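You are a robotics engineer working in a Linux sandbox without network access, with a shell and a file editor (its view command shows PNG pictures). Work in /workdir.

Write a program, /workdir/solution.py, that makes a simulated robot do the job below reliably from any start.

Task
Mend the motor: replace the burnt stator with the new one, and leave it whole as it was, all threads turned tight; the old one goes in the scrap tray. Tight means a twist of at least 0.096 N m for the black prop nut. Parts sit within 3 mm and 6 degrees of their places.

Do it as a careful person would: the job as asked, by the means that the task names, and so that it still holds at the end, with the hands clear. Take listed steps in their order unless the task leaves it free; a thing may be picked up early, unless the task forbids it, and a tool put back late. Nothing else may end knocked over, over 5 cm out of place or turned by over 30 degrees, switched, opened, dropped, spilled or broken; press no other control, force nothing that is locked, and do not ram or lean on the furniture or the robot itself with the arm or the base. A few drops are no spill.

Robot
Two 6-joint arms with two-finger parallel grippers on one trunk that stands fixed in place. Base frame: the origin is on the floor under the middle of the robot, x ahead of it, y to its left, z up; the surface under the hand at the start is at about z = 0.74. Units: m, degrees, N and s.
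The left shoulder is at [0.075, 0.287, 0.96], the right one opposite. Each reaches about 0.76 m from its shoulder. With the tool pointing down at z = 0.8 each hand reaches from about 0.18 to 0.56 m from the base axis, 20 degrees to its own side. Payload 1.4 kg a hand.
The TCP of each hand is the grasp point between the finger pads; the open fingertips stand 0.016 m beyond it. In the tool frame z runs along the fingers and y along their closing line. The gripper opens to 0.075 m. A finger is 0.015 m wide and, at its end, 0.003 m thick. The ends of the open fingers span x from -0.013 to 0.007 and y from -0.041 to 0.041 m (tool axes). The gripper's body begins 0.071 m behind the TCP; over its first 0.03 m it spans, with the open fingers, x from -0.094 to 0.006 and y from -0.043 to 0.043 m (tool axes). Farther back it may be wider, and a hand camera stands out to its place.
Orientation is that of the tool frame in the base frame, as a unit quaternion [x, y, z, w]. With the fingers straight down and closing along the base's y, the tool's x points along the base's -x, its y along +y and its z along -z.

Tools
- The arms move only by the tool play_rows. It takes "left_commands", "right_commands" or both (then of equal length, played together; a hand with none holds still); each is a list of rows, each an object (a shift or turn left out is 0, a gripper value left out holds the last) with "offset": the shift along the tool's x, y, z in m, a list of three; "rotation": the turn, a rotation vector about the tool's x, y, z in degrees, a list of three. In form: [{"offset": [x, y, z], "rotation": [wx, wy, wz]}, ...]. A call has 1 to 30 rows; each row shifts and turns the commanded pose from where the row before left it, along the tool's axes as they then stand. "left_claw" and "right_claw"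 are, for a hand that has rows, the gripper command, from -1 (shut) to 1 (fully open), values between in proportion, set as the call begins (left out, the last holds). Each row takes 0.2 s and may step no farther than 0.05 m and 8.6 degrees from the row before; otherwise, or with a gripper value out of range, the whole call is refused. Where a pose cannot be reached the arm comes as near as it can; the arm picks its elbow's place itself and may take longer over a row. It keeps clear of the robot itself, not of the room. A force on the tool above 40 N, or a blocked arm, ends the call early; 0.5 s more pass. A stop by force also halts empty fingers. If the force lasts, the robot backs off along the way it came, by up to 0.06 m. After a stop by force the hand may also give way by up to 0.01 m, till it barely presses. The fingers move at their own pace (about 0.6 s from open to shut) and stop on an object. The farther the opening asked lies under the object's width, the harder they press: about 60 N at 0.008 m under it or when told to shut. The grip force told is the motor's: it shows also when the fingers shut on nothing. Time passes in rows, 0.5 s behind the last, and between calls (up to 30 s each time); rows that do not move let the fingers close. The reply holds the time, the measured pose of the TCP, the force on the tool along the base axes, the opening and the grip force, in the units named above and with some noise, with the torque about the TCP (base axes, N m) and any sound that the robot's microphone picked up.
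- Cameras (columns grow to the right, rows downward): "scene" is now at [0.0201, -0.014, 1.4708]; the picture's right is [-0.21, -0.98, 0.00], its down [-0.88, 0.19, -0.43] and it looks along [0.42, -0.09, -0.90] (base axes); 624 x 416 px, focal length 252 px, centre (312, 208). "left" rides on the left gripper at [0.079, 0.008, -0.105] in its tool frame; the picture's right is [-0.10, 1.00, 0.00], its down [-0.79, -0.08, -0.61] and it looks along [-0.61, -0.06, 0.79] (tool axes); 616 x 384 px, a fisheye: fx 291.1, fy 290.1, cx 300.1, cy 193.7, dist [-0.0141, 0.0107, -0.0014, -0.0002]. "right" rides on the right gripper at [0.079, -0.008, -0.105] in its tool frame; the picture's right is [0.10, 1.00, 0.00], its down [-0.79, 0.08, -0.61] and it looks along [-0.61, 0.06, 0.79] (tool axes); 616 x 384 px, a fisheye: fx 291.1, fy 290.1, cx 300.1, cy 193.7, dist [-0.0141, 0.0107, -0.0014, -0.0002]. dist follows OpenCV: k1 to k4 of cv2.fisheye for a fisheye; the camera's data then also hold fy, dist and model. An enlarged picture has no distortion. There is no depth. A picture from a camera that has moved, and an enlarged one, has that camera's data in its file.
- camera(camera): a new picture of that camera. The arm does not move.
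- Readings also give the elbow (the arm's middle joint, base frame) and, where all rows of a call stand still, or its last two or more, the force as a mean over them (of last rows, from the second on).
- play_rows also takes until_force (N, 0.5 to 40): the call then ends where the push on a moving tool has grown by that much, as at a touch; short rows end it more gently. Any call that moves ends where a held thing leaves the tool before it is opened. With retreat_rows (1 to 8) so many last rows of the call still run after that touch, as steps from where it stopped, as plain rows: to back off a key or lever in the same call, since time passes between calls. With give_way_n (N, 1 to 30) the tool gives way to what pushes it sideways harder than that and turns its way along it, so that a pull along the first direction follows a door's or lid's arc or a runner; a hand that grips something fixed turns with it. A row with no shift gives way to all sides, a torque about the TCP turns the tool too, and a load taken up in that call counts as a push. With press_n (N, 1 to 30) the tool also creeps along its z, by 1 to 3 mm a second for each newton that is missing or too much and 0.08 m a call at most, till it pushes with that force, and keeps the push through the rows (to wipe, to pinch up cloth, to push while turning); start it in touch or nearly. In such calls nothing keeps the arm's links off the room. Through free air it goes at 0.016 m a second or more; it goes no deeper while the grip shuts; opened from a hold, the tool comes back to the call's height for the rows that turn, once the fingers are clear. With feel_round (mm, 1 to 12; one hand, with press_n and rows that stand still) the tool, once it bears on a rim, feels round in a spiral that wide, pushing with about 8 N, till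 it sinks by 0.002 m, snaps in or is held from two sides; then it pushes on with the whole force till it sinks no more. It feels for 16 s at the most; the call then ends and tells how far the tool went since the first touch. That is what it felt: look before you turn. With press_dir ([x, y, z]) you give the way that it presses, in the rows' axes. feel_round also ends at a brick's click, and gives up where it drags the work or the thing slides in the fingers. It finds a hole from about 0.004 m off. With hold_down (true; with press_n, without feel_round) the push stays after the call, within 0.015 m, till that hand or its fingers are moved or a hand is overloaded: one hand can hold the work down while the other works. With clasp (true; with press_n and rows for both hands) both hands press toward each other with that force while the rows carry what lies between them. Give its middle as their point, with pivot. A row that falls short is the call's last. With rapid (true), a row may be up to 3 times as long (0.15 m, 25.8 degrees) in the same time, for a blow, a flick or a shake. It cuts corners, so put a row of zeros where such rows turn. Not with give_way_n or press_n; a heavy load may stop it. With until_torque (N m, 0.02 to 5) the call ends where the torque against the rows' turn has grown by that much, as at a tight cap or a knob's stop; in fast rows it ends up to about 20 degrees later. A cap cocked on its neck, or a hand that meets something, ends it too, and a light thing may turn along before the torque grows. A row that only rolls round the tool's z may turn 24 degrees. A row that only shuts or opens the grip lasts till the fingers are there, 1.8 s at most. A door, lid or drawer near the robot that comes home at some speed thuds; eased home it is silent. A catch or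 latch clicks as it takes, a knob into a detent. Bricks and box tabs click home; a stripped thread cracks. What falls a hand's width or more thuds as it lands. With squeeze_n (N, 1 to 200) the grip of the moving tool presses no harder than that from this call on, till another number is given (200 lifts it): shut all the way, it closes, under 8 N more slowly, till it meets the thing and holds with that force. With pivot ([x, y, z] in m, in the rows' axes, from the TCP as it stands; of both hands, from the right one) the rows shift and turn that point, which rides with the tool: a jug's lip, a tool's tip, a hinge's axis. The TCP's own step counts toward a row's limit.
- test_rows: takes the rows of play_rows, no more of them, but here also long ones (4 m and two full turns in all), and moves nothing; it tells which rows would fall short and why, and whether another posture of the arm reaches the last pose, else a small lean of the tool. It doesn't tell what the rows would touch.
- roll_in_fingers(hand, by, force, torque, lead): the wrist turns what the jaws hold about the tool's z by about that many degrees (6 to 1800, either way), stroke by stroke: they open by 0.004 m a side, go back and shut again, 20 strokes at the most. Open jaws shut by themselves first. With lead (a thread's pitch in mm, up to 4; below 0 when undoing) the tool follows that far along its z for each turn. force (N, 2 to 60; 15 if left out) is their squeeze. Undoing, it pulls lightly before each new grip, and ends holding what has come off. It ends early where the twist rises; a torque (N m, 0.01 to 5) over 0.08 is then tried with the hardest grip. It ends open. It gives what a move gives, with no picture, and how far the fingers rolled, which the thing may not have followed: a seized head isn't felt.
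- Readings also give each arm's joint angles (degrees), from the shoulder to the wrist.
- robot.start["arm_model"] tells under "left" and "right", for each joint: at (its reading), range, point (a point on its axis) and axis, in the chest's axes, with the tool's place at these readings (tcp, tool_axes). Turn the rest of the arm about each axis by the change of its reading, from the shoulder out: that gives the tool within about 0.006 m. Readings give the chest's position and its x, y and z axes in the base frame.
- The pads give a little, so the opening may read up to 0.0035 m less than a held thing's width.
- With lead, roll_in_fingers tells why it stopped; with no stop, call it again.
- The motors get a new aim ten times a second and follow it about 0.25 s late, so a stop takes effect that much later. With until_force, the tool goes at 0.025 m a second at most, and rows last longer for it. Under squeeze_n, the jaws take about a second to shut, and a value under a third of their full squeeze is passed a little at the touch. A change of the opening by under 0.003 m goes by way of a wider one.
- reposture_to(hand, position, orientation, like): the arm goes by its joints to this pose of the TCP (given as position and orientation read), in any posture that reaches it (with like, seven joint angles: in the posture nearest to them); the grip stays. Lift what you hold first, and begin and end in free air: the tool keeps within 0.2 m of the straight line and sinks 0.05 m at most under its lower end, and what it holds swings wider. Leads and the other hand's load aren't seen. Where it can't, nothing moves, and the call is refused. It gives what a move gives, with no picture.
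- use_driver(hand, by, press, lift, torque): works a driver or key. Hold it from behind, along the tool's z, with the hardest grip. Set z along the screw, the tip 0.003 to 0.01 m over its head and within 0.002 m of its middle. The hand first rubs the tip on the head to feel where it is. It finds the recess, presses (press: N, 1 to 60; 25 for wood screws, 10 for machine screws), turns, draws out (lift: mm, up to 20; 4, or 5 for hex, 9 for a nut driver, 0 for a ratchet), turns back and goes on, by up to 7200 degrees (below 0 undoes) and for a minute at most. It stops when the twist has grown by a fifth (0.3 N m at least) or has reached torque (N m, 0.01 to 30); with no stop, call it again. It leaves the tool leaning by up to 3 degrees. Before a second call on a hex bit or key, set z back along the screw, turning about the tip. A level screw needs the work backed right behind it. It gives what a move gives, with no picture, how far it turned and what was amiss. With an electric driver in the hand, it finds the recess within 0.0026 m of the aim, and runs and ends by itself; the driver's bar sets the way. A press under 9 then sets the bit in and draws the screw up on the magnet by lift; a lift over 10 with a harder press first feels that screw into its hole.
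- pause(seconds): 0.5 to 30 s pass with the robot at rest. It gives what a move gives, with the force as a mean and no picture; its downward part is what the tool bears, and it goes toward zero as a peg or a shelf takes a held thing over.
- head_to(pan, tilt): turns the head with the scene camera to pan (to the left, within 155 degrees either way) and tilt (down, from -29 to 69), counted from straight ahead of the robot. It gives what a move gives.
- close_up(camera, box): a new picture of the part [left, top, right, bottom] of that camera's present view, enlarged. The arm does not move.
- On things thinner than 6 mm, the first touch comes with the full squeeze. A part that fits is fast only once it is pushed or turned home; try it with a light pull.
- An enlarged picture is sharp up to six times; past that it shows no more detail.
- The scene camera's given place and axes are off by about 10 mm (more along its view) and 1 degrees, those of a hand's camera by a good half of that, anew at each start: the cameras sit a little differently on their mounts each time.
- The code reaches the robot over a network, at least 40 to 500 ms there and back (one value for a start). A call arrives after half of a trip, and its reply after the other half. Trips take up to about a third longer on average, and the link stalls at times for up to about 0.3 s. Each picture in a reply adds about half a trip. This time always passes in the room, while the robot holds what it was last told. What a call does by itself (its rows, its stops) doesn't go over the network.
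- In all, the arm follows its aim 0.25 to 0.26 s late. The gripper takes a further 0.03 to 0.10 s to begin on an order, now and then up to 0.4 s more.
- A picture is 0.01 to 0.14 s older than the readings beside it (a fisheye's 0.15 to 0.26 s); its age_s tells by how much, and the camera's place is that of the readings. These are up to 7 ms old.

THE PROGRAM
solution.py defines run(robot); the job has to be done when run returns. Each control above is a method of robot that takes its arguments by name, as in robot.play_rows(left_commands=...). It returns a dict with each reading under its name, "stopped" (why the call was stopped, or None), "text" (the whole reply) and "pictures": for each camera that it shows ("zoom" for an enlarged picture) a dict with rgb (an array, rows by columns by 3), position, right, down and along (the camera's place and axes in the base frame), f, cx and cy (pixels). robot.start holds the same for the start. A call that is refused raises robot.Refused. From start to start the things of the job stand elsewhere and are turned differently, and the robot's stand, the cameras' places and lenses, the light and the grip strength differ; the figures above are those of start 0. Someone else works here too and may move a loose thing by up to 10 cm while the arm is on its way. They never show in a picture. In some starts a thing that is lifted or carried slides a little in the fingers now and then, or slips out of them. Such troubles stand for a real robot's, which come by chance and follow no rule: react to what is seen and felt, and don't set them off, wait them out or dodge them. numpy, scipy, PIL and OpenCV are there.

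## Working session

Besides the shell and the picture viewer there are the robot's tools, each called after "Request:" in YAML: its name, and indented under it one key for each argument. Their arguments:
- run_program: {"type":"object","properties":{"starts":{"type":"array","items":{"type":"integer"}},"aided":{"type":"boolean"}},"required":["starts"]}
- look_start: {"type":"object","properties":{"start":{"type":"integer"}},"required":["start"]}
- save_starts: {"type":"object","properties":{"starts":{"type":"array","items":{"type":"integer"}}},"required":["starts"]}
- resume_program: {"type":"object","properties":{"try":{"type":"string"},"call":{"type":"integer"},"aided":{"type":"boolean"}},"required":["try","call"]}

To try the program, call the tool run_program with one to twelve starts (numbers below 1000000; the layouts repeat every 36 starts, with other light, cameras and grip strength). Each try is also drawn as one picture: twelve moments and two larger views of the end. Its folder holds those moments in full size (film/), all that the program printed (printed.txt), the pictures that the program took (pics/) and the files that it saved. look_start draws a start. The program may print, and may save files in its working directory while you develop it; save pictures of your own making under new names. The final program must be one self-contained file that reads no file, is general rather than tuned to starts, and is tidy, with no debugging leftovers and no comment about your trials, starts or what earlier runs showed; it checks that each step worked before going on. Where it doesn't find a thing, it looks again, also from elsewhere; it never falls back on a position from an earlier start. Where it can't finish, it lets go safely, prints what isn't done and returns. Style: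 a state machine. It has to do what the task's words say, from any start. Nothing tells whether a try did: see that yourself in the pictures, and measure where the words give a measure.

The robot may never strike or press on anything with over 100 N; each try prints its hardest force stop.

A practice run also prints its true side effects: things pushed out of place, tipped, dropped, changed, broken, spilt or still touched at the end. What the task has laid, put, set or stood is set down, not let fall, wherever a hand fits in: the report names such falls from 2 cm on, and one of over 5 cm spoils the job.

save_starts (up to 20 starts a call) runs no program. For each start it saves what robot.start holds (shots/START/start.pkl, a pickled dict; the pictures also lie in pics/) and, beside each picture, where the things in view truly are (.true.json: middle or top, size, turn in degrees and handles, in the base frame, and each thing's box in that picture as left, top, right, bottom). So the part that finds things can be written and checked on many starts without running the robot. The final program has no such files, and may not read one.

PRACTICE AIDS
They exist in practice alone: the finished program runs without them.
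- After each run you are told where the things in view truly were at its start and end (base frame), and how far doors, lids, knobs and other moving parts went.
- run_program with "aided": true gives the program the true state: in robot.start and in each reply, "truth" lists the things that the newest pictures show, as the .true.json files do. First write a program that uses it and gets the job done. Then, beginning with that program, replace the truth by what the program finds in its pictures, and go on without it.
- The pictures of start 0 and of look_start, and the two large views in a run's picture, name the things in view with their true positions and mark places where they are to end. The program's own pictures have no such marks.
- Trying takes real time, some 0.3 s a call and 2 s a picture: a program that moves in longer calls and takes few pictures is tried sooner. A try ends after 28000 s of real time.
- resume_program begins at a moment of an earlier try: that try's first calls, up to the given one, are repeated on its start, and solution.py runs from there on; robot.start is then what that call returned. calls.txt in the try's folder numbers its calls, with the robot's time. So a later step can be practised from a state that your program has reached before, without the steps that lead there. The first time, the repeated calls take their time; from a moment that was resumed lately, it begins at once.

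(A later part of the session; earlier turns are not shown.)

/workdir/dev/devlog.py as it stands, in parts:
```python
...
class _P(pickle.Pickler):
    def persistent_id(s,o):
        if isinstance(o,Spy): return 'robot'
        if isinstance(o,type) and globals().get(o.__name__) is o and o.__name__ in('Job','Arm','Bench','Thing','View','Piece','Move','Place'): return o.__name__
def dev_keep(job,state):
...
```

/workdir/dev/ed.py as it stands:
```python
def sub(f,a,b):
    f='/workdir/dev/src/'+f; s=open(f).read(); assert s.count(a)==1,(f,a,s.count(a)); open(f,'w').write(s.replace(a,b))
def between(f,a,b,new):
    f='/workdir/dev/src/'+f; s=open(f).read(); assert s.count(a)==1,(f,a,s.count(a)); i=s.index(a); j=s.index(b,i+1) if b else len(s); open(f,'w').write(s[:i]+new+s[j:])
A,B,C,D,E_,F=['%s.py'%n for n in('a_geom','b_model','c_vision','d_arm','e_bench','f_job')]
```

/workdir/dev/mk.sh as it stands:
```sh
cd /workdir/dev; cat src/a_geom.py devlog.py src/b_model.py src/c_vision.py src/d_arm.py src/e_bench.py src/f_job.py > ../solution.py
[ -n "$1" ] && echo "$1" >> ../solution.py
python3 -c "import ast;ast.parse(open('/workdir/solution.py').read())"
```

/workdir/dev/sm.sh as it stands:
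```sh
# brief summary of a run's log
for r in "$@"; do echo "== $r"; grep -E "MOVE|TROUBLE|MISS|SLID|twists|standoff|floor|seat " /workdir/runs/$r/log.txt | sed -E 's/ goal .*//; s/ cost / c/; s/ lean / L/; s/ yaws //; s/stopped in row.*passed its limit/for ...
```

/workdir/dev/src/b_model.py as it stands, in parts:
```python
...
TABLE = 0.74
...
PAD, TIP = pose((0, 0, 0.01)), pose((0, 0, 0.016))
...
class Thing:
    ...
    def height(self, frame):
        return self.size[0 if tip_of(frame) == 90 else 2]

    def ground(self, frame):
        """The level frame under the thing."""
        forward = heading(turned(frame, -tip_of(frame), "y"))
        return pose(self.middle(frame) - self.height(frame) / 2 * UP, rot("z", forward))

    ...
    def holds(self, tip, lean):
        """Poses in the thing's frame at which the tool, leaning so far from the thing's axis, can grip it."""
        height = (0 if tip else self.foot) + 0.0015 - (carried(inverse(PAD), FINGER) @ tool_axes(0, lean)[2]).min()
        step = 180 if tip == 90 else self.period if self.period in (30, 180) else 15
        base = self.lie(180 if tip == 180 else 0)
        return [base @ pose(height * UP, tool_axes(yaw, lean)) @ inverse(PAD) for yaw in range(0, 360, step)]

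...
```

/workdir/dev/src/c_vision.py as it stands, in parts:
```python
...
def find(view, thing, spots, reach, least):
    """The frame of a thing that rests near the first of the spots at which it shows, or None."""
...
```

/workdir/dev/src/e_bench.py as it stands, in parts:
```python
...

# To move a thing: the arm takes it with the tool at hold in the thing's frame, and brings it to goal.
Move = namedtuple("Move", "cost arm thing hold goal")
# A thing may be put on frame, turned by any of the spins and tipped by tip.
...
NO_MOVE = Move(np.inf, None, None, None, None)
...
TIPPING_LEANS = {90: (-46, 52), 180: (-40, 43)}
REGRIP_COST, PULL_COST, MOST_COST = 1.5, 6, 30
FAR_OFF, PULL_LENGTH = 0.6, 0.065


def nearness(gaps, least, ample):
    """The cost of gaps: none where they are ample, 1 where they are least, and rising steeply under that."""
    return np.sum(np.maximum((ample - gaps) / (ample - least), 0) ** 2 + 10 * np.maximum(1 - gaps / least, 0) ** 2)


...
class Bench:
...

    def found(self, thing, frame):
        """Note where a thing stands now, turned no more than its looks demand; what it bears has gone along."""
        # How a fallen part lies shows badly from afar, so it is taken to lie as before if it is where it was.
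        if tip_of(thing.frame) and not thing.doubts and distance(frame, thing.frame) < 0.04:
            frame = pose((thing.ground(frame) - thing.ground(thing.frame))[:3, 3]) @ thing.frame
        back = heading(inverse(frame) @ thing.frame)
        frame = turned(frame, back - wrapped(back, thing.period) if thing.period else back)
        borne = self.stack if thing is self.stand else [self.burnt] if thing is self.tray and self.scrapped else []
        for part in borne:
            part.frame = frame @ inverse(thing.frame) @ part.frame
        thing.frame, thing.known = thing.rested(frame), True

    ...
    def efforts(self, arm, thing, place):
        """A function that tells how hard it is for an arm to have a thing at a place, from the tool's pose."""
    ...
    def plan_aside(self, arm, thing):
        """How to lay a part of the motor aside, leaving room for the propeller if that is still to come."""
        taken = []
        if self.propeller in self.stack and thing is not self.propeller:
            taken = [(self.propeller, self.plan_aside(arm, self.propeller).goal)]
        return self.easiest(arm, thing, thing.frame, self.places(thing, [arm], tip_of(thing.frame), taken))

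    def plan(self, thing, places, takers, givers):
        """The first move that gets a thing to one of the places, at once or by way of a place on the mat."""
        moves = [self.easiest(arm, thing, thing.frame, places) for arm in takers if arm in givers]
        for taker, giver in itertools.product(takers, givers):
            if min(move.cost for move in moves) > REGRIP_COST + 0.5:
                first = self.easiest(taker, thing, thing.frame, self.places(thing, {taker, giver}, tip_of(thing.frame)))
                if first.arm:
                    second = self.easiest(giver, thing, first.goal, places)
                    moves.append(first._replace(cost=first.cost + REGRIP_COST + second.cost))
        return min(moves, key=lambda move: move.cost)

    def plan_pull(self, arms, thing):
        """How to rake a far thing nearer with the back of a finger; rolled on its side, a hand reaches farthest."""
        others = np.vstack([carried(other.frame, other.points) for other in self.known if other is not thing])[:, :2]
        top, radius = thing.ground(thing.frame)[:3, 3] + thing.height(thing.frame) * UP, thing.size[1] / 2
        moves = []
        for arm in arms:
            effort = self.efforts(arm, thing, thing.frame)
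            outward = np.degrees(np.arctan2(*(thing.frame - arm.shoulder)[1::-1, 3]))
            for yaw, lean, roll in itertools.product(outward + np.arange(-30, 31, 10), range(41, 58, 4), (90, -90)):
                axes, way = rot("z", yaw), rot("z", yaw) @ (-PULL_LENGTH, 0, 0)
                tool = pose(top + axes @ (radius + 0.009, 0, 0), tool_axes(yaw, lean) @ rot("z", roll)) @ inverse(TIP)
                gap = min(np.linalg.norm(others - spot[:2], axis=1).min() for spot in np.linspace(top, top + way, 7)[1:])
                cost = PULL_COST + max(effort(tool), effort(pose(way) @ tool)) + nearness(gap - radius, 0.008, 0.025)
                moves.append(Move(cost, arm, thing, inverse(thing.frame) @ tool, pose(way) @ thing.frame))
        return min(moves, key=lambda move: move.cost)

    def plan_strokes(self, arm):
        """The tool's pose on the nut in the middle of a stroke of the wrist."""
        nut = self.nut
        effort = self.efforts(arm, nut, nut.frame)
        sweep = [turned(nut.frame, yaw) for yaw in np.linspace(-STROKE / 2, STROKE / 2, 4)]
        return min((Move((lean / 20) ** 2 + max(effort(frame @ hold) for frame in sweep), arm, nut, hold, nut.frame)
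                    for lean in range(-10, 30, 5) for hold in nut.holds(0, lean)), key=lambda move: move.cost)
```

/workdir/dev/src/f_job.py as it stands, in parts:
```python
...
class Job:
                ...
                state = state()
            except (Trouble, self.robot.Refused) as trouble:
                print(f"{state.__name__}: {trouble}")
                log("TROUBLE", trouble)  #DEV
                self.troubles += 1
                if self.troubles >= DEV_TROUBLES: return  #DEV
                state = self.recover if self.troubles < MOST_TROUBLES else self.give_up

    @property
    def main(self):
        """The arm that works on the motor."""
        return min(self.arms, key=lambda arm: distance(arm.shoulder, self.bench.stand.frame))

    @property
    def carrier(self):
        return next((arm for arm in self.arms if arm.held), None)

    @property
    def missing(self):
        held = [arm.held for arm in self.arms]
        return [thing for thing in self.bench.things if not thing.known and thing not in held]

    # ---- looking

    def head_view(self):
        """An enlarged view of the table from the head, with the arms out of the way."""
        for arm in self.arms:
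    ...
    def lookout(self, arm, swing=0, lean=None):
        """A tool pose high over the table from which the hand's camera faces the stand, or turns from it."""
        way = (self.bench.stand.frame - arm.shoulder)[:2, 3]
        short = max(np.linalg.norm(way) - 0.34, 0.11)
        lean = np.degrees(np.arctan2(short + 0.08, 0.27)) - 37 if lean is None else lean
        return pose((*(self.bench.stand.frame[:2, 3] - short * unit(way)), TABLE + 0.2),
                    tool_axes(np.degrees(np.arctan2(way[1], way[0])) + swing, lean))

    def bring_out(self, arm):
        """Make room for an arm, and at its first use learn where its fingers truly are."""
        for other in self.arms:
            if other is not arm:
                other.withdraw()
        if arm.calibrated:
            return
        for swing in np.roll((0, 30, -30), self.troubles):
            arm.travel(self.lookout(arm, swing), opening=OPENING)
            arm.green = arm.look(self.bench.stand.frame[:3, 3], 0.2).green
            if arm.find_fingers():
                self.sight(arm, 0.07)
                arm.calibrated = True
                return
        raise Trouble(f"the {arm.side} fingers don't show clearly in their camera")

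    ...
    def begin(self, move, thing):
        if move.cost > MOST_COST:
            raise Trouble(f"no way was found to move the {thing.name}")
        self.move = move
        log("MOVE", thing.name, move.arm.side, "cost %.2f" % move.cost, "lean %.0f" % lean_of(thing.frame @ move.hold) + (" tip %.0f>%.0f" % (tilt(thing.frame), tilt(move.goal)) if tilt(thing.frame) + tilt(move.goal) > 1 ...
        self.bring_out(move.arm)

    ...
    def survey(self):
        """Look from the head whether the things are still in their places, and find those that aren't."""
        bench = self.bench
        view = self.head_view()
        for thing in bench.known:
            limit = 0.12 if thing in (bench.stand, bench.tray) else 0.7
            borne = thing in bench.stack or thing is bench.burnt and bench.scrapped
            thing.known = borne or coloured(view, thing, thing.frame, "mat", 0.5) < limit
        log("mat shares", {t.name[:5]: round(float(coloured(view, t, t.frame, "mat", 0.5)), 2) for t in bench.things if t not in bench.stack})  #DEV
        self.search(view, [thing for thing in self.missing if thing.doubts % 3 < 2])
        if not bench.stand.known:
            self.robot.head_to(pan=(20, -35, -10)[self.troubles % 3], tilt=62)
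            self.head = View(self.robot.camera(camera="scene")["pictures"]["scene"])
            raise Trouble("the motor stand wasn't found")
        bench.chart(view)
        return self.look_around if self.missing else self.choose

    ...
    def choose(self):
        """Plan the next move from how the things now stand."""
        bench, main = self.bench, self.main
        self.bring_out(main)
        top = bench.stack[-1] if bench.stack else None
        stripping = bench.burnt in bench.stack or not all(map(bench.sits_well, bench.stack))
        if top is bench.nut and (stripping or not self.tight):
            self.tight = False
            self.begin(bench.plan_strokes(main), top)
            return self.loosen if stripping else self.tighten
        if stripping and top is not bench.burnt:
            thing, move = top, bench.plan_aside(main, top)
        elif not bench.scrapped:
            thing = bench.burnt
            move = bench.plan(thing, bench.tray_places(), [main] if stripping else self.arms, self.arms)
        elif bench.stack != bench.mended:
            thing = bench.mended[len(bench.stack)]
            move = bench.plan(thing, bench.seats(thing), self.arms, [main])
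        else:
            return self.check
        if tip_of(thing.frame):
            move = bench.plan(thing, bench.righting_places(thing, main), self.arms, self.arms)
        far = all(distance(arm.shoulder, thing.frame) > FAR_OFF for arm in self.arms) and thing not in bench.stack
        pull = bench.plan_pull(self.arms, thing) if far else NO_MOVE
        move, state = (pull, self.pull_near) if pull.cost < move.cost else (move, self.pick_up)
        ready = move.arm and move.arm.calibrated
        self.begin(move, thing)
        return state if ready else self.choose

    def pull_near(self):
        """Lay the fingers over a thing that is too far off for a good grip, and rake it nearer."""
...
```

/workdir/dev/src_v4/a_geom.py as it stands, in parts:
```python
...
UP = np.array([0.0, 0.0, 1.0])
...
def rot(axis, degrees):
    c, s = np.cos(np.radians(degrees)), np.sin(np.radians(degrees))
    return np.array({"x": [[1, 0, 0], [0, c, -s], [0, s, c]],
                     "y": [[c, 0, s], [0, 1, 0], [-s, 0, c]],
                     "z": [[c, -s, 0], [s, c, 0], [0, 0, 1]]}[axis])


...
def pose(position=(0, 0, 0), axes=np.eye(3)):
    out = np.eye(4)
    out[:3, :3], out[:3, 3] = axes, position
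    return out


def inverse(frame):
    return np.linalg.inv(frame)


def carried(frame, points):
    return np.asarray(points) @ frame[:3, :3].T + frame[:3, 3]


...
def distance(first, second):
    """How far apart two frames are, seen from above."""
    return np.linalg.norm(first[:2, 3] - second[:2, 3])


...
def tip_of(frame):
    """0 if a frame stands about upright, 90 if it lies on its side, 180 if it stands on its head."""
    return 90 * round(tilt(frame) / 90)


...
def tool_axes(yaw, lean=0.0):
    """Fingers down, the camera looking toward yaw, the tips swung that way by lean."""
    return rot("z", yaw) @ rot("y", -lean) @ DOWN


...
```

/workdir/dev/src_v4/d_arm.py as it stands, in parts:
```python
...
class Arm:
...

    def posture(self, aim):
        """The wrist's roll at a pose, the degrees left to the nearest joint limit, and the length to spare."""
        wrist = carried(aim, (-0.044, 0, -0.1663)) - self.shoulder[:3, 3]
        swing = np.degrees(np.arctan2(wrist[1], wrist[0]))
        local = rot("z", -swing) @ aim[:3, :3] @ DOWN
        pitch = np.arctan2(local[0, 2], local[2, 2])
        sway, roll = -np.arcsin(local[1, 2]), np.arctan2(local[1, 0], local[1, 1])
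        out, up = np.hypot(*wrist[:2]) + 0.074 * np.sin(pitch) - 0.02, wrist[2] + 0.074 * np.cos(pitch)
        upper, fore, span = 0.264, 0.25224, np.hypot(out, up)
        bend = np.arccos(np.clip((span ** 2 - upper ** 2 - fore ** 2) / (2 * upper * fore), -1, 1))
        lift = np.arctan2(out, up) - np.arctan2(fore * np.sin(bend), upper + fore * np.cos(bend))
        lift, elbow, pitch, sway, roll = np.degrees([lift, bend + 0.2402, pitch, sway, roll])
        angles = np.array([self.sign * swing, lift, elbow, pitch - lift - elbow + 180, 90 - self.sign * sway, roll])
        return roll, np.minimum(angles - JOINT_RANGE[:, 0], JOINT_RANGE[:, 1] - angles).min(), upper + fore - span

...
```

Request:
resume_program:
  try: "038_start35"
  call: 275
  aided: true

```text
start 35: the program ran to its end; ended at 569 s after 57 calls; force stops 0; side effects: mr stator is still touched; picture: runs/045_start35/film.png
truly, at the start (base frame, m): motor test stand middle [0.403, -0.187, 0.798], turned -162.0 degrees; stator middle [0.356, 0.016, 0.748], turned -52.0 degrees; motor bell middle [0.403, -0.187, 0.805], turned -162.0 degrees; long propeller middle [0.403, -0.187, 0.821], turned -72.0 degrees; orange collar middle [0.403, -0.187, 0.83], turned -162.0 degrees; black prop nut middle [0.403, -0.187, 0.841], turned -162.0 degrees; red spinner middle [0.403, -0.187, 0.858], turned -162.0 degrees; burnt stator middle [0.403, -0.187, 0.794], turned -162.0 degrees; scrap top [0.483, 0.019, 0.744], turned -135.0 degrees; motor leaflet middle [0.616, -0.32, 0.873], turned -122.0 degrees; red motor arm middle [0.269, -0.54, 0.76], turned -45.0 degrees; scrap tray middle [0.483, 0.019, 0.752], turned -135.0 degrees; silver motor arm middle [0.225, -0.584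, 0.76], turned -45.0 degrees
truly, at the end (base frame, m): motor test stand middle [0.403, -0.187, 0.798], turned -162.0 degrees; stator middle [0.356, 0.015, 0.767], turned -52.0 degrees; motor bell middle [0.289, -0.245, 0.751], turned -166.0 degrees; long propeller middle [0.33, -0.116, 0.745], turned -51.0 degrees; orange collar middle [0.28, -0.325, 0.744], turned 135.0 degrees; black prop nut middle [0.306, -0.068, 0.746], turned -90.0 degrees; red spinner middle [0.334, -0.306, 0.75], turned 179.0 degrees; burnt stator middle [0.483, 0.018, 0.752], turned -166.0 degrees; scrap top [0.483, 0.019, 0.744], turned -135.0 degrees; scrap tray middle [0.483, 0.019, 0.752], turned -135.0 degrees; motor leaflet middle [0.616, -0.32, 0.873], turned -122.0 degrees
```

```bash
cd /workdir/dev; grep -v '^ \.' ../runs/045_start35/log.txt | sed -n 9,50p | cut -c1-150; sh mk.sh "RESUME=('038_start78',590);DEV_TROUBLES=10"
```

```text
[0]       TRUTH motor leaflet [0.616, -0.32] [0.74, 1.005] yaw -122.0 tilt 0
[0]       TRUTH scrap tray [0.483, 0.019] [0.74, 0.764] yaw -135.0 tilt 0
[275] STATE recover burnt stator cpu 1
[276] STATE look_at_shaft burnt stator cpu 1
[278] sight q0.95 moved [0.6 1.1 4.6] turn 0.5 twist 4.7
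[278] recognise burnt stator q0.41 c1.00 [ 420.7 -181.3  787.1] d [-0.   0.   1.1] yaw 24.2 tilt 0.0
[278] recognise burnt stator q0.91 c0.99 [ 420.3 -181.7  801.8] d [-0.5 -0.3 15.8] yaw 3.5 tilt 10.0
[278] STATE survey burnt stator cpu 3
[280] mat shares {'motor': 0.01, 'scrap': 0.0, 'spinn': 0.3, 'new s': 0.24, 'colla': 0.59, 'prope': 0.29, 'bell': 0.37, 'prop ': 0.61}
[280] STATE choose burnt stator cpu 3
[280] MOVE burnt stator right cost 0.68 lean 15 yaws [64, 44] goal [0.4992 0.0278 0.744 ] -16
[280] STATE pick_up burnt stator cpu 4
[282] sight q0.98 moved [ 0.3  0.8 -3.7] turn 0.7 twist 4.5
[282] recognise burnt stator q0.59 c0.98 [ 419.8 -181.2  801.7] d [-1.   0.2  0. ] yaw 5.6 tilt 0.1
[282] recognise burnt stator q0.79 c0.98 [ 421.2 -181.6  801.9] d [ 0.4 -0.2 15.9] yaw 3.5 tilt 14.5
[285] sight q0.97 moved [ 0.1 -0.7 -0.3] turn 0.4 twist 4.5
[285] recognise burnt stator q0.57 c0.99 [ 420.3 -181.3  801.7] d [-0.4  0.1  0. ] yaw 0.6 tilt 0.1
[285] recognise burnt stator q0.83 c0.99 [ 420.8 -182.   802.3] d [ 0.  -0.6 16.3] yaw 3.9 tilt 13.6
[290]       TRUTH burnt stator [0.403, -0.187] [0.797, 0.818] yaw -149.0 tilt 7
[292]       TRUTH burnt stator [0.403, -0.187] [0.798, 0.819] yaw -149.0 tilt 7
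[294]       TRUTH burnt stator [0.403, -0.187] [0.8, 0.821] yaw -149.0 tilt 6
[295]       TRUTH burnt stator [0.403, -0.186] [0.861, 0.882] yaw -149.0 tilt 7
[296] recognise burnt stator q0.72 c0.97 [ 420.3 -181.8  866.5] d [-1.4 -1.1 -0.1] yaw 3.4 tilt 0.1
[296] hold [0.9 1.7 8.9] [ 60.1 -14.7   0.3]
[296] STATE lay_down burnt stator cpu 11
[297]       TRUTH burnt stator [0.482, 0.015] [0.809, 0.829] yaw -167.0 tilt 7
[299] recognise scrap tray q0.92 c1.00 [498.5  32.8 743.5] d [-0.7  5.   3.5] yaw 45.2 tilt 1.4
[300] recognise burnt stator q0.72 c1.00 [497.7  26.8 816. ] d [ 0.   0.2 -0.1] yaw -14.8 tilt 0.6
[300] hold [1.  1.5 9. ] [ 59.8 -14.7   0.3]
[301]       TRUTH burnt stator [0.485, 0.018] [0.774, 0.793] yaw -167.0 tilt 6
[302]       TRUTH burnt stator [0.484, 0.018] [0.749, 0.769] yaw -166.0 tilt 6
[304]       TRUTH burnt stator [0.484, 0.018] [0.748, 0.767] yaw -166.0 tilt 6
[305]       TRUTH burnt stator [0.485, 0.018] [0.747, 0.767] yaw -166.0 tilt 6
[306]       TRUTH burnt stator [0.485, 0.018] [0.745, 0.765] yaw -166.0 tilt 6
[307]       TRUTH burnt stator [0.484, 0.018] [0.744, 0.764] yaw -166.0 tilt 6
[308] floor 3.8
[309]       TRUTH burnt stator [0.483, 0.018] [0.744, 0.76] yaw -166.0 tilt 0
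[312] recognise burnt stator q0.94 c1.00 [498.8  34.4 749. ] d [ 0.4  2.4 -2.2] yaw -16.0 tilt 1.9
[312] recognise burnt stator q0.46 c0.95 [479.1  27.2 765.4] d [-12.   -6.7  -3.4] yaw -94.6 tilt 89.3
[312] recognise burnt stator q0.48 c0.99 [487.1  28.2 760.8] d [-3.8 -2.8 -8. ] yaw 121.6 tilt 90.2
[312] recognise burnt stator q0.44 c0.96 [491.6  25.6 758.1] d [ -0.3  -2.6 -10.6] yaw -55.1 tilt 92.6
[312] recognise burnt stator q0.46 c0.96 [491.3  23.1 760.5] d [-2.6 -2.9 -8.3] yaw -49.1 tilt 93.8
```

Request:
resume_program:
  try: "038_start78"
  call: 590
  aided: true

```text
start 78: the program ran to its end; ended at 992 s after 11 calls; force stops 0; side effects: none; picture: runs/046_start78/film.png
truly, at the start (base frame, m): motor test stand middle [0.475, -0.212, 0.798], turned -173.0 degrees; stator middle [0.519, 0.037, 0.748], turned -133.0 degrees; motor bell middle [0.475, -0.212, 0.805], turned -173.0 degrees; long propeller middle [0.475, -0.212, 0.821], turned -83.0 degrees; orange collar middle [0.475, -0.212, 0.83], turned -173.0 degrees; black prop nut middle [0.475, -0.212, 0.841], turned -173.0 degrees; red spinner middle [0.475, -0.212, 0.858], turned -173.0 degrees; burnt stator middle [0.475, -0.212, 0.794], turned -173.0 degrees; scrap top [0.608, -0.047, 0.744], turned -170.0 degrees; red motor arm middle [0.41, -0.47, 0.76], turned -45.0 degrees; silver motor arm middle [0.367, -0.514, 0.76], turned -45.0 degrees; silver motor arm middle [0.323, -0.557, 0.76], turned -45.0 degrees; red motor arm middle [0.279, -0.601, 0.76], turned -45.0 degrees
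truly, at the end (base frame, m): motor test stand middle [0.475, -0.212, 0.798], turned -173.0 degrees; stator middle [0.475, -0.212, 0.794], turned -113.0 degrees; motor bell middle [0.476, -0.212, 0.805], turned -173.0 degrees; long propeller middle [0.476, -0.212, 0.821], turned -83.0 degrees; orange collar middle [0.476, -0.212, 0.83], turned -173.0 degrees; black prop nut middle [0.385, -0.07, 0.746], turned -33.0 degrees; red spinner middle [0.403, -0.058, 0.75], turned -180.0 degrees; burnt stator middle [0.601, -0.051, 0.752], turned -139.0 degrees; scrap top [0.608, -0.047, 0.744], turned -170.0 degrees; silver motor arm middle [0.323, -0.557, 0.76], turned -45.0 degrees; silver motor arm middle [0.367, -0.514, 0.76], turned -45.0 degrees; red motor arm middle [0.279, -0.601, 0.76], turned -45.0 degrees; red motor arm middle [0.41, -0.47, 0.76], turned -45.0 degrees; green canopy middle [0.46, -0.641, 0.75], turned -135.0 degrees; blue flight controller middle [0.509, -0.577, 0.744], turned -135.0 degrees; green power board middle [0.4, -0.701, 0.748], turned -135.0 degrees
choose: no way was found to move the prop nut
choose: no way was found to move the prop nut
choose: no way was found to move the prop nut
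choose: no way was found to move the prop nut
choose: no way was found to move the prop nut
choose: no way was found to move the prop nut
choose: no way was found to move the prop nut
choose: no way was found to move the prop nut
choose: no way was found to move the prop nut
```

```bash
cd /workdir/dev; sh sm.sh 046_start78
```

```text
== 046_start78

[593] TROUBLE no way was found to move the prop nut;
[594] TROUBLE no way was found to move the prop nut;
[595] TROUBLE no way was found to move the prop nut;
[596] TROUBLE no way was found to move the prop nut;
[597] TROUBLE no way was found to move the prop nut;
[598] TROUBLE no way was found to move the prop nut;
[599] TROUBLE no way was found to move the prop nut;
[600] TROUBLE no way was found to move the prop nut;
[601] TROUBLE no way was found to move the prop nut;
```

```bash
cd /workdir/dev; cat > /tmp/e.py <<'E'
from ed import *
sub(E_,'''        # How a fallen part lies shows badly from afar, so it is taken to lie as before if it is where it was.
        if tip_of(thing.frame) and not thing.doubts and distance(frame, thing.frame) < 0.04:
            frame = pose((thing.ground(frame) - thing.ground(thing.frame))[:3, 3]) @ thing.frame
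''','''        # Which way up a fallen part lies shows badly from afar, so that is left to the hand that reaches for it.
        frame = thing.ground(frame)
        if tip_of(thing.frame) and not thing.doubts and distance(frame, thing.frame) < 0.04:
            frame = pose((frame - thing.ground(thing.frame))[:3, 3]) @ thing.frame
''')
sub(E_,"REGRIP_COST, PULL_COST, MOST_COST","REGRIP_COST, DETOUR_COST, MOST_COST")
sub(E_,"cost = PULL_COST + max(effort","cost = max(effort")
sub(E_,'''    def found(self''','''    @property
    def loose(self):
        """The small parts that lie about."""
        return [part for part in self.known
                if part.is_round and part not in self.stack and not (part is self.burnt and self.scrapped)]

    def neighbours(self, thing):
        return [part for part in self.loose if part is not thing
                and distance(part.frame, thing.frame) < (part.size[1] + thing.size[1]) / 2 + 0.015]

    def found(self''')
sub(F,'''        if not bench.stand.known:
            self.robot.head_to''','''        # Parts that lie close together are placed by one picture, so that the gap between them is right.
        for part in filter(bench.neighbours, bench.loose):
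            frame = find(view, part, [pose((*part.frame[:2, 3], TABLE))], 0.02, 0.78)
            if frame is not None:
                bench.found(part, frame)
        if not bench.stand.known:
            self.robot.head_to''')
between(F,"        far = all(","        ready = move.arm",'''        state = self.pick_up
        if move.cost > DETOUR_COST and thing not in bench.stack:
            detours = [(bench.plan_aside(main, part), self.pick_up) for part in bench.neighbours(thing)]
            if all(distance(arm.shoulder, thing.frame) > FAR_OFF for arm in self.arms):
                detours.append((bench.plan_pull(self.arms, thing), self.pull_near))
            move, state = min((move._replace(cost=move.cost - DETOUR_COST), state), *detours, key=lambda way: way[0].cost)
''')
E
./py /tmp/e.py; sed -n '/def choose/,/def pick_up/p' src/f_job.py
```

```text
    def choose(self):
        """Plan the next move from how the things now stand."""
        bench, main = self.bench, self.main
        self.bring_out(main)
        top = bench.stack[-1] if bench.stack else None
        stripping = bench.burnt in bench.stack or not all(map(bench.sits_well, bench.stack))
        if top is bench.nut and (stripping or not self.tight):
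            self.tight = False
            self.begin(bench.plan_strokes(main), top)
            return self.loosen if stripping else self.tighten
        if stripping and top is not bench.burnt:
            thing, move = top, bench.plan_aside(main, top)
        elif not bench.scrapped:
            thing = bench.burnt
            move = bench.plan(thing, bench.tray_places(), [main] if stripping else self.arms, self.arms)
        elif bench.stack != bench.mended:
            thing = bench.mended[len(bench.stack)]
            move = bench.plan(thing, bench.seats(thing), self.arms, [main])
        else:
            return self.check
        if tip_of(thing.frame):
            move = bench.plan(thing, bench.righting_places(thing, main), self.arms, self.arms)
        state = self.pick_up
        if move.cost > DETOUR_COST and thing not in bench.stack:
            detours = [(bench.plan_aside(main, part), self.pick_up) for part in bench.neighbours(thing)]
            if all(distance(arm.shoulder, thing.frame) > FAR_OFF for arm in self.arms):
                detours.append((bench.plan_pull(self.arms, thing), self.pull_near))
            move, state = min((move._replace(cost=move.cost - DETOUR_COST), state), *detours, key=lambda way: way[0].cost)
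        ready = move.arm and move.arm.calibrated
        self.begin(move, thing)
        return state if ready else self.choose

    def pull_near(self):
        """Lay the fingers over a thing that is too far off for a good grip, and rake it nearer."""
        _, arm, thing, hold, goal = self.move
        start = thing.frame
        arm.travel(raised(start @ hold, 0.035), opening=0.001)
        for height in (0.015, 0.005):
            self.see(arm, thing)
            arm.settle(pose((thing.frame - start)[:3, 3] + height * UP) @ start @ hold, 0.002, 0.003)
        if not arm.probe(-0.02, 2):
            raise Trouble(f"the {thing.name} wasn't felt under the fingertips")
        hold = inverse(thing.frame) @ arm.tool
        arm.drive([pose(share * (goal - start)[:3, 3] - 0.005 * UP) @ arm.aim for share in (0.15, 1)], step=0.003)
        arm.drive([arm.read])
        thing.frame = thing.rested(arm.tool @ inverse(hold))
        arm.rise(0.03, step=0.006)
        self.see(arm, thing)
        return self.survey

    def pick_up(self):
```

```bash
cd /workdir/dev; cat > /tmp/e.py <<'E'
from ed import *
between(F,"        state = self.pick_up\n","    def pull_near",'''        if move.cost > DETOUR_COST and thing not in bench.stack:
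            move = cheapest([move, *(bench.plan_detour(arm, thing) for arm in self.arms)])
        ready = move.arm and move.arm.calibrated
        self.begin(move, thing)
        if not ready:
            return self.choose
        return self.rake if move.raked else self.pick_up

''')
sub(F,"def pull_near(self)","def rake(self)")
sub(E_,'''# To move a thing: the arm takes it with the tool at hold in the thing's frame, and brings it to goal.
Move = namedtuple("Move", "cost arm thing hold goal")''','''# To move a thing: the arm puts the tool at hold in the thing's frame, and carries or rakes it to goal.
Move = namedtuple("Move", "cost arm thing hold goal raked", defaults=[False])''')
sub(E_,"FAR_OFF, PULL_LENGTH","FAR_OFF, RAKE_LENGTH")
sub(E_,'''def nearness(''','''def cheapest(moves):
    return min(moves, key=lambda move: move.cost, default=NO_MOVE)


def nearness(''')
sub(E_,'''                    moves.append(first._replace(cost=first.cost + REGRIP_COST + second.cost))
        return min(moves, key=lambda move: move.cost)
''','''                    moves.append(first._replace(cost=first.cost + REGRIP_COST + second.cost))
        return cheapest(moves)
''')
between(E_,"    def plan_pull(","    def plan_strokes(",'''    def plan_detour(self, arm, thing):
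        """How to make a thing easier to take: by clearing away what lies beside it, or by raking it nearer."""
        moves = [self.plan_aside(arm, part) for part in self.neighbours(thing)]
        if distance(arm.shoulder, thing.frame) > FAR_OFF:
            moves += self.rakings(arm, thing)
        move = cheapest(moves)
        return move._replace(cost=move.cost + DETOUR_COST)

    def rakings(self, arm, thing):
        """Ways to draw a thing nearer with the back of a finger. Rolled on its side, the hand reaches farthest."""
        others = np.vstack([carried(other.frame, other.points) for other in self.known if other is not thing])[:, :2]
        top, radius = thing.ground(thing.frame)[:3, 3] + thing.height(thing.frame) * UP, thing.size[1] / 2
        effort = self.efforts(arm, thing, thing.frame)
        yaws = arm.bearing(thing.frame) + np.arange(-30, 31, 10)
        for yaw, lean, roll in itertools.product(yaws, range(41, 58, 4), (90, -90)):
            outward = rot("z", yaw)[:, 0]
            tool = pose(top + (radius + 0.009) * outward, tool_axes(yaw, lean) @ rot("z", roll)) @ inverse(TIP)
            way = pose(-RAKE_LENGTH * outward)
            path = np.linspace(top, carried(way, top), 7)[1:, None, :2]
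            crowding = nearness(np.linalg.norm(others - path, axis=2).min() - radius, 0.008, 0.025)
            yield Move(max(effort(tool), effort(way @ tool)) + crowding, arm, thing, inverse(thing.frame) @ tool,
                       way @ thing.frame, True)

''')
between(E_,"        return min((Move((lean / 20)","",'''        return cheapest(Move((lean / 20) ** 2 + max(effort(frame @ hold) for frame in sweep), arm, nut, hold, nut.frame)
                        for lean in range(-10, 30, 5) for hold in nut.holds(0, lean))
''')
sub(D,'''    def posture(self''','''    def bearing(self, frame):
        """The direction in which a frame lies from the shoulder."""
        x, y = (frame - self.shoulder)[:2, 3]
        return np.degrees(np.arctan2(y, x))

    def posture(self''')
between(F,"        way = (self.bench.stand.frame - arm.shoulder)","    def bring_out",'''        stand = self.bench.stand.frame
        yaw, short = arm.bearing(stand), max(distance(stand, arm.shoulder) - 0.34, 0.11)
        lean = np.degrees(np.arctan2(short + 0.08, 0.27)) - 37 if lean is None else lean
        return pose(stand[:3, 3] + rot("z", yaw) @ (-short, 0, 0.2), tool_axes(yaw + swing, lean))

''')
E
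./py /tmp/e.py; sh mk.sh "RESUME=('038_start78',590);DEV_TROUBLES=10"; sed -i "s/pull_near/rake/" p2.py; ./py p2.py 33 12
```

```text
33 13s buR10.1/5 buL5.7/46s14 neR8.1/0s10 PULL neR6.3/0 PULL neR4.6/35 
12 7s neL6.6/0s26 PULL neL4.3/35 
```

Request:
resume_program:
  try: "038_start78"
  call: 590
  aided: true

```text
start 78: the program crashed; ended at 927 s after 3 calls; force stops 0; side effects: none; picture: runs/047_start78/film.png
truly, at the start (base frame, m): motor test stand middle [0.475, -0.212, 0.798], turned -173.0 degrees; stator middle [0.519, 0.037, 0.748], turned -133.0 degrees; motor bell middle [0.475, -0.212, 0.805], turned -173.0 degrees; long propeller middle [0.475, -0.212, 0.821], turned -83.0 degrees; orange collar middle [0.475, -0.212, 0.83], turned -173.0 degrees; black prop nut middle [0.475, -0.212, 0.841], turned -173.0 degrees; red spinner middle [0.475, -0.212, 0.858], turned -173.0 degrees; burnt stator middle [0.475, -0.212, 0.794], turned -173.0 degrees; scrap top [0.608, -0.047, 0.744], turned -170.0 degrees; red motor arm middle [0.41, -0.47, 0.76], turned -45.0 degrees; silver motor arm middle [0.367, -0.514, 0.76], turned -45.0 degrees; silver motor arm middle [0.323, -0.557, 0.76], turned -45.0 degrees; red motor arm middle [0.279, -0.601, 0.76], turned -45.0 degrees
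truly, at the end (base frame, m): motor test stand middle [0.475, -0.212, 0.798], turned -173.0 degrees; stator middle [0.475, -0.212, 0.794], turned -113.0 degrees; motor bell middle [0.476, -0.212, 0.805], turned -173.0 degrees; long propeller middle [0.476, -0.212, 0.821], turned -83.0 degrees; orange collar middle [0.476, -0.212, 0.83], turned -173.0 degrees; black prop nut middle [0.385, -0.07, 0.746], turned -33.0 degrees; red spinner middle [0.403, -0.058, 0.75], turned -180.0 degrees; burnt stator middle [0.601, -0.051, 0.752], turned -139.0 degrees; scrap top [0.608, -0.047, 0.744], turned -170.0 degrees; silver motor arm middle [0.323, -0.557, 0.76], turned -45.0 degrees; silver motor arm middle [0.367, -0.514, 0.76], turned -45.0 degrees; red motor arm middle [0.279, -0.601, 0.76], turned -45.0 degrees; red motor arm middle [0.41, -0.47, 0.76], turned -45.0 degrees; green canopy middle [0.46, -0.641, 0.75], turned -135.0 degrees; blue flight controller middle [0.509, -0.577, 0.744], turned -135.0 degrees; green power board middle [0.4, -0.701, 0.748], turned -135.0 degrees
Traceback (most recent call last):
  File "solution.py", line 1861, in run
    if robot.start["t"] > 0: return dev_resume(robot)  #DEV
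                                    ~~~~~~~~~~^^^^^^^
  File "solution.py", line 171, in dev_resume
    job=dev_load('/workdir/runs/%s/st/%04d.pkl'%RESUME,robot); _N[0]=RESUME[1]; job.run()
                                                                                ~~~~~~~^^
  File "solution.py", line 1351, in run
    state = state()
  File "solution.py", line 1685, in pick_up
    _, arm, thing, _, goal = self.move
    ^^^^^^^^^^^^^^^^^^^^^^
ValueError: too many values to unpack (expected 5)
```

```bash
cd /workdir/dev; sh sm.sh 047_start78; grep STATE ../runs/047_start78/log.txt | cut -d' ' -f1,3,7 | tr '\n' ';'
```

```text
== 047_start78

[593] MOVE prop nut right c1.32 L-20[42, 96];
[590] recover 0;[591] survey 0;[593] choose 2;[593] pick_up 2;
```

```bash
cd /workdir/dev; cat > /tmp/e.py <<'E'
from ed import *
sub(E_,'''Move = namedtuple("Move", "cost arm thing hold goal raked", defaults=[False])''','''Move = namedtuple("Move", "cost arm thing hold goal")
Raking = namedtuple("Raking", Move._fields)''')
sub(E_,'''            yield Move(max(effort(tool), effort(way @ tool)) + crowding, arm, thing, inverse(thing.frame) @ tool,
                       way @ thing.frame, True)
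''','''            cost = max(effort(tool), effort(way @ tool)) + crowding
            yield Raking(cost, arm, thing, inverse(thing.frame) @ tool, way @ thing.frame)
''')
sub(F,"if move.raked else","if isinstance(move, Raking) else")
E
./py /tmp/e.py; sed -i "s/'Move','Place'/'Move','Place','Raking'/" devlog.py; sh mk.sh "RESUME=('038_start78',590);DEV_TROUBLES=10"
```

```text
(no output)
```

Request:
resume_program:
  try: "038_start78"
  call: 590
  aided: true

```text
start 78: the program ran to its end; ended at 1102 s after 51 calls; force stops 0; side effects: none; picture: runs/048_start78/film.png
truly, at the start (base frame, m): motor test stand middle [0.475, -0.212, 0.798], turned -173.0 degrees; stator middle [0.519, 0.037, 0.748], turned -133.0 degrees; motor bell middle [0.475, -0.212, 0.805], turned -173.0 degrees; long propeller middle [0.475, -0.212, 0.821], turned -83.0 degrees; orange collar middle [0.475, -0.212, 0.83], turned -173.0 degrees; black prop nut middle [0.475, -0.212, 0.841], turned -173.0 degrees; red spinner middle [0.475, -0.212, 0.858], turned -173.0 degrees; burnt stator middle [0.475, -0.212, 0.794], turned -173.0 degrees; scrap top [0.608, -0.047, 0.744], turned -170.0 degrees; red motor arm middle [0.41, -0.47, 0.76], turned -45.0 degrees; silver motor arm middle [0.367, -0.514, 0.76], turned -45.0 degrees; silver motor arm middle [0.323, -0.557, 0.76], turned -45.0 degrees; red motor arm middle [0.279, -0.601, 0.76], turned -45.0 degrees
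truly, at the end (base frame, m): motor test stand middle [0.476, -0.212, 0.798], turned -173.0 degrees; stator middle [0.476, -0.212, 0.794], turned -113.0 degrees; motor bell middle [0.476, -0.212, 0.805], turned -174.0 degrees; long propeller middle [0.476, -0.212, 0.821], turned -82.0 degrees; orange collar middle [0.476, -0.212, 0.83], turned -170.0 degrees; black prop nut middle [0.385, -0.07, 0.746], turned -33.0 degrees; red spinner middle [0.403, -0.058, 0.75], turned -180.0 degrees; burnt stator middle [0.601, -0.051, 0.752], turned -139.0 degrees; scrap top [0.608, -0.047, 0.744], turned -170.0 degrees; scrap tray middle [0.608, -0.047, 0.752], turned -170.0 degrees; red motor arm middle [0.41, -0.47, 0.76], turned -45.0 degrees; silver motor arm middle [0.367, -0.514, 0.76], turned -45.0 degrees
pick_up: the prop nut doesn't lie the way it seemed to
pick_up: the right arm stopped: stopped in row 9 (right hand): the arm was blocked (forearm on something outside); the commanded pose is now the measured one
pick_up: the fingers met something on their way down beside the prop nut
pick_up: the prop nut doesn't show where it was
pick_up: the prop nut doesn't lie the way it seemed to
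pick_up: the right arm stopped: stopped in row 9 (right hand): the arm was blocked (forearm on something outside); the commanded pose is now the measured one
pick_up: the fingers met something on their way down beside the prop nut
pick_up: the prop nut doesn't show where it was
pick_up: the prop nut doesn't lie the way it seemed to
```

```bash
cd /workdir/dev; sh sm.sh 048_start78; grep STATE ../runs/048_start78/log.txt | awk '{print $1,$3,$NF}' | tr '\n' ';'
```

```text
== 048_start78

[593] MOVE prop nut right c1.31 L-20[42, 96];
[595] TROUBLE the prop nut doesn't lie the way it seemed to;
[597] MOVE prop nut right c14.74 L-38 tip 90>8[-46, 0];
[602] TROUBLE the right arm stopped: stopped in row 9 (right hand): the arm was blocked (forearm on something outside); the commanded pose is now the measured one;
[604] MOVE prop nut right c15.82 L-38 tip 90>8[-47, 0]; floor 18.3;
[610] TROUBLE the fingers met something on their way down beside the prop nut;
[612] MOVE prop nut right c12.47 L-0 tip 90>90[-47, 90];
[614] TROUBLE the prop nut doesn't show where it was;
[616] MOVE prop nut right c2.23 L-20[43, 96];
[618] TROUBLE the prop nut doesn't lie the way it seemed to;
[620] MOVE prop nut right c15.44 L-38 tip 90>8[-46, 0];
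[626] TROUBLE the right arm stopped: stopped in row 9 (right hand): the arm was blocked (forearm on something outside); the commanded pose is now the measured one;
[628] MOVE prop nut right c17.24 L-38 tip 90>8[-47, 0]; floor 18.6;
[633] TROUBLE the fingers met something on their way down beside the prop nut;
[635] MOVE prop nut right c14.00 L-0 tip 90>90[-47, 90];
[637] TROUBLE the prop nut doesn't show where it was;
[639] MOVE prop nut right c2.17 L-20[-2, 111];
[641] TROUBLE the prop nut doesn't lie the way it seemed to;
[590] recover 0;[591] survey 0;[593] choose 2;[593] pick_up 2;[595] recover 3;[595] survey 4;[597] choose 5;[597] pick_up 12;[602] recover 13;[602] survey 13;[604] choose 14;[604] pick_up 22;[610] recover 24;[610] survey 24;[612] choose 24;[612] pick_up 32;[614] recover 34;[614] survey 34;[616] choose 35;[616] pick_up 36;[618] recover 37;[618] survey 37;[620] choose 38;[620] pick_up 47;[626] recover 48;[626] survey 48;[628] choose 48;[628] pick_up 57;[633] recover 58;[633] survey 58;[635] choose 58;[635] pick_up 67;[637] recover 69;[637] survey 69;[639] choose 70;[639] pick_up 70;
```

```bash
cd /workdir/dev; ls; wc -l src/*; ls ../runs 2>/dev/null | tail -20; ls runs 2>/dev/null | tail
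```

```text
__pycache__
b1.py
b2.py
base0.py
c1.py
c2.py
c3.py
c4.py
c5.py
c6.py
cal.py
ch.py
d1.py
d2.py
d3.py
d4.py
devlog.py
e1.py
ed.py
err.pkl
exp0.py
f1.py
f2.py
f3.py
final.sh
final_v1.py
fl.py
h.py
j1.py
j2.py
j3.py
k1.pkl
k2.pkl
k3.pkl
k4.pkl
k5.pkl
k6.pkl
k7.pkl
k8.pkl
k9.pkl
kin.py
kin0.py
l1.py
l2.py
lay.py
m.py
mk.sh
mont.py
n1.py
p1.py
p2.py
py
q1.py
q2.py
q3.py
q4.py
q5.py
r1.py
s1.py
s2.py
s3.py
s4.py
sm.sh
src
src_old
src_v1
src_v2
src_v3
src_v4
t.py
t1.py
t2.py
top.py
tr1.py
tr2.py
tr3.py
u.py
v1.py
v2.py
v3.py
v4.py
x1.py
x2.py
x3.py
x4.py
x5.py
x6.py
x7.py
  118 src/a_geom.py
  173 src/b_model.py
  361 src/c_vision.py
  310 src/d_arm.py
  303 src/e_bench.py
  543 src/f_job.py
 1808 total
038_start105
038_start26
038_start35
038_start74
038_start78
038_start80
038_start82
038_start84
038_start90
038_start97
039_start105
040_start42
041_start105
042_start105
043_start105
044_start105
045_start35
046_start78
047_start78
048_start78
```

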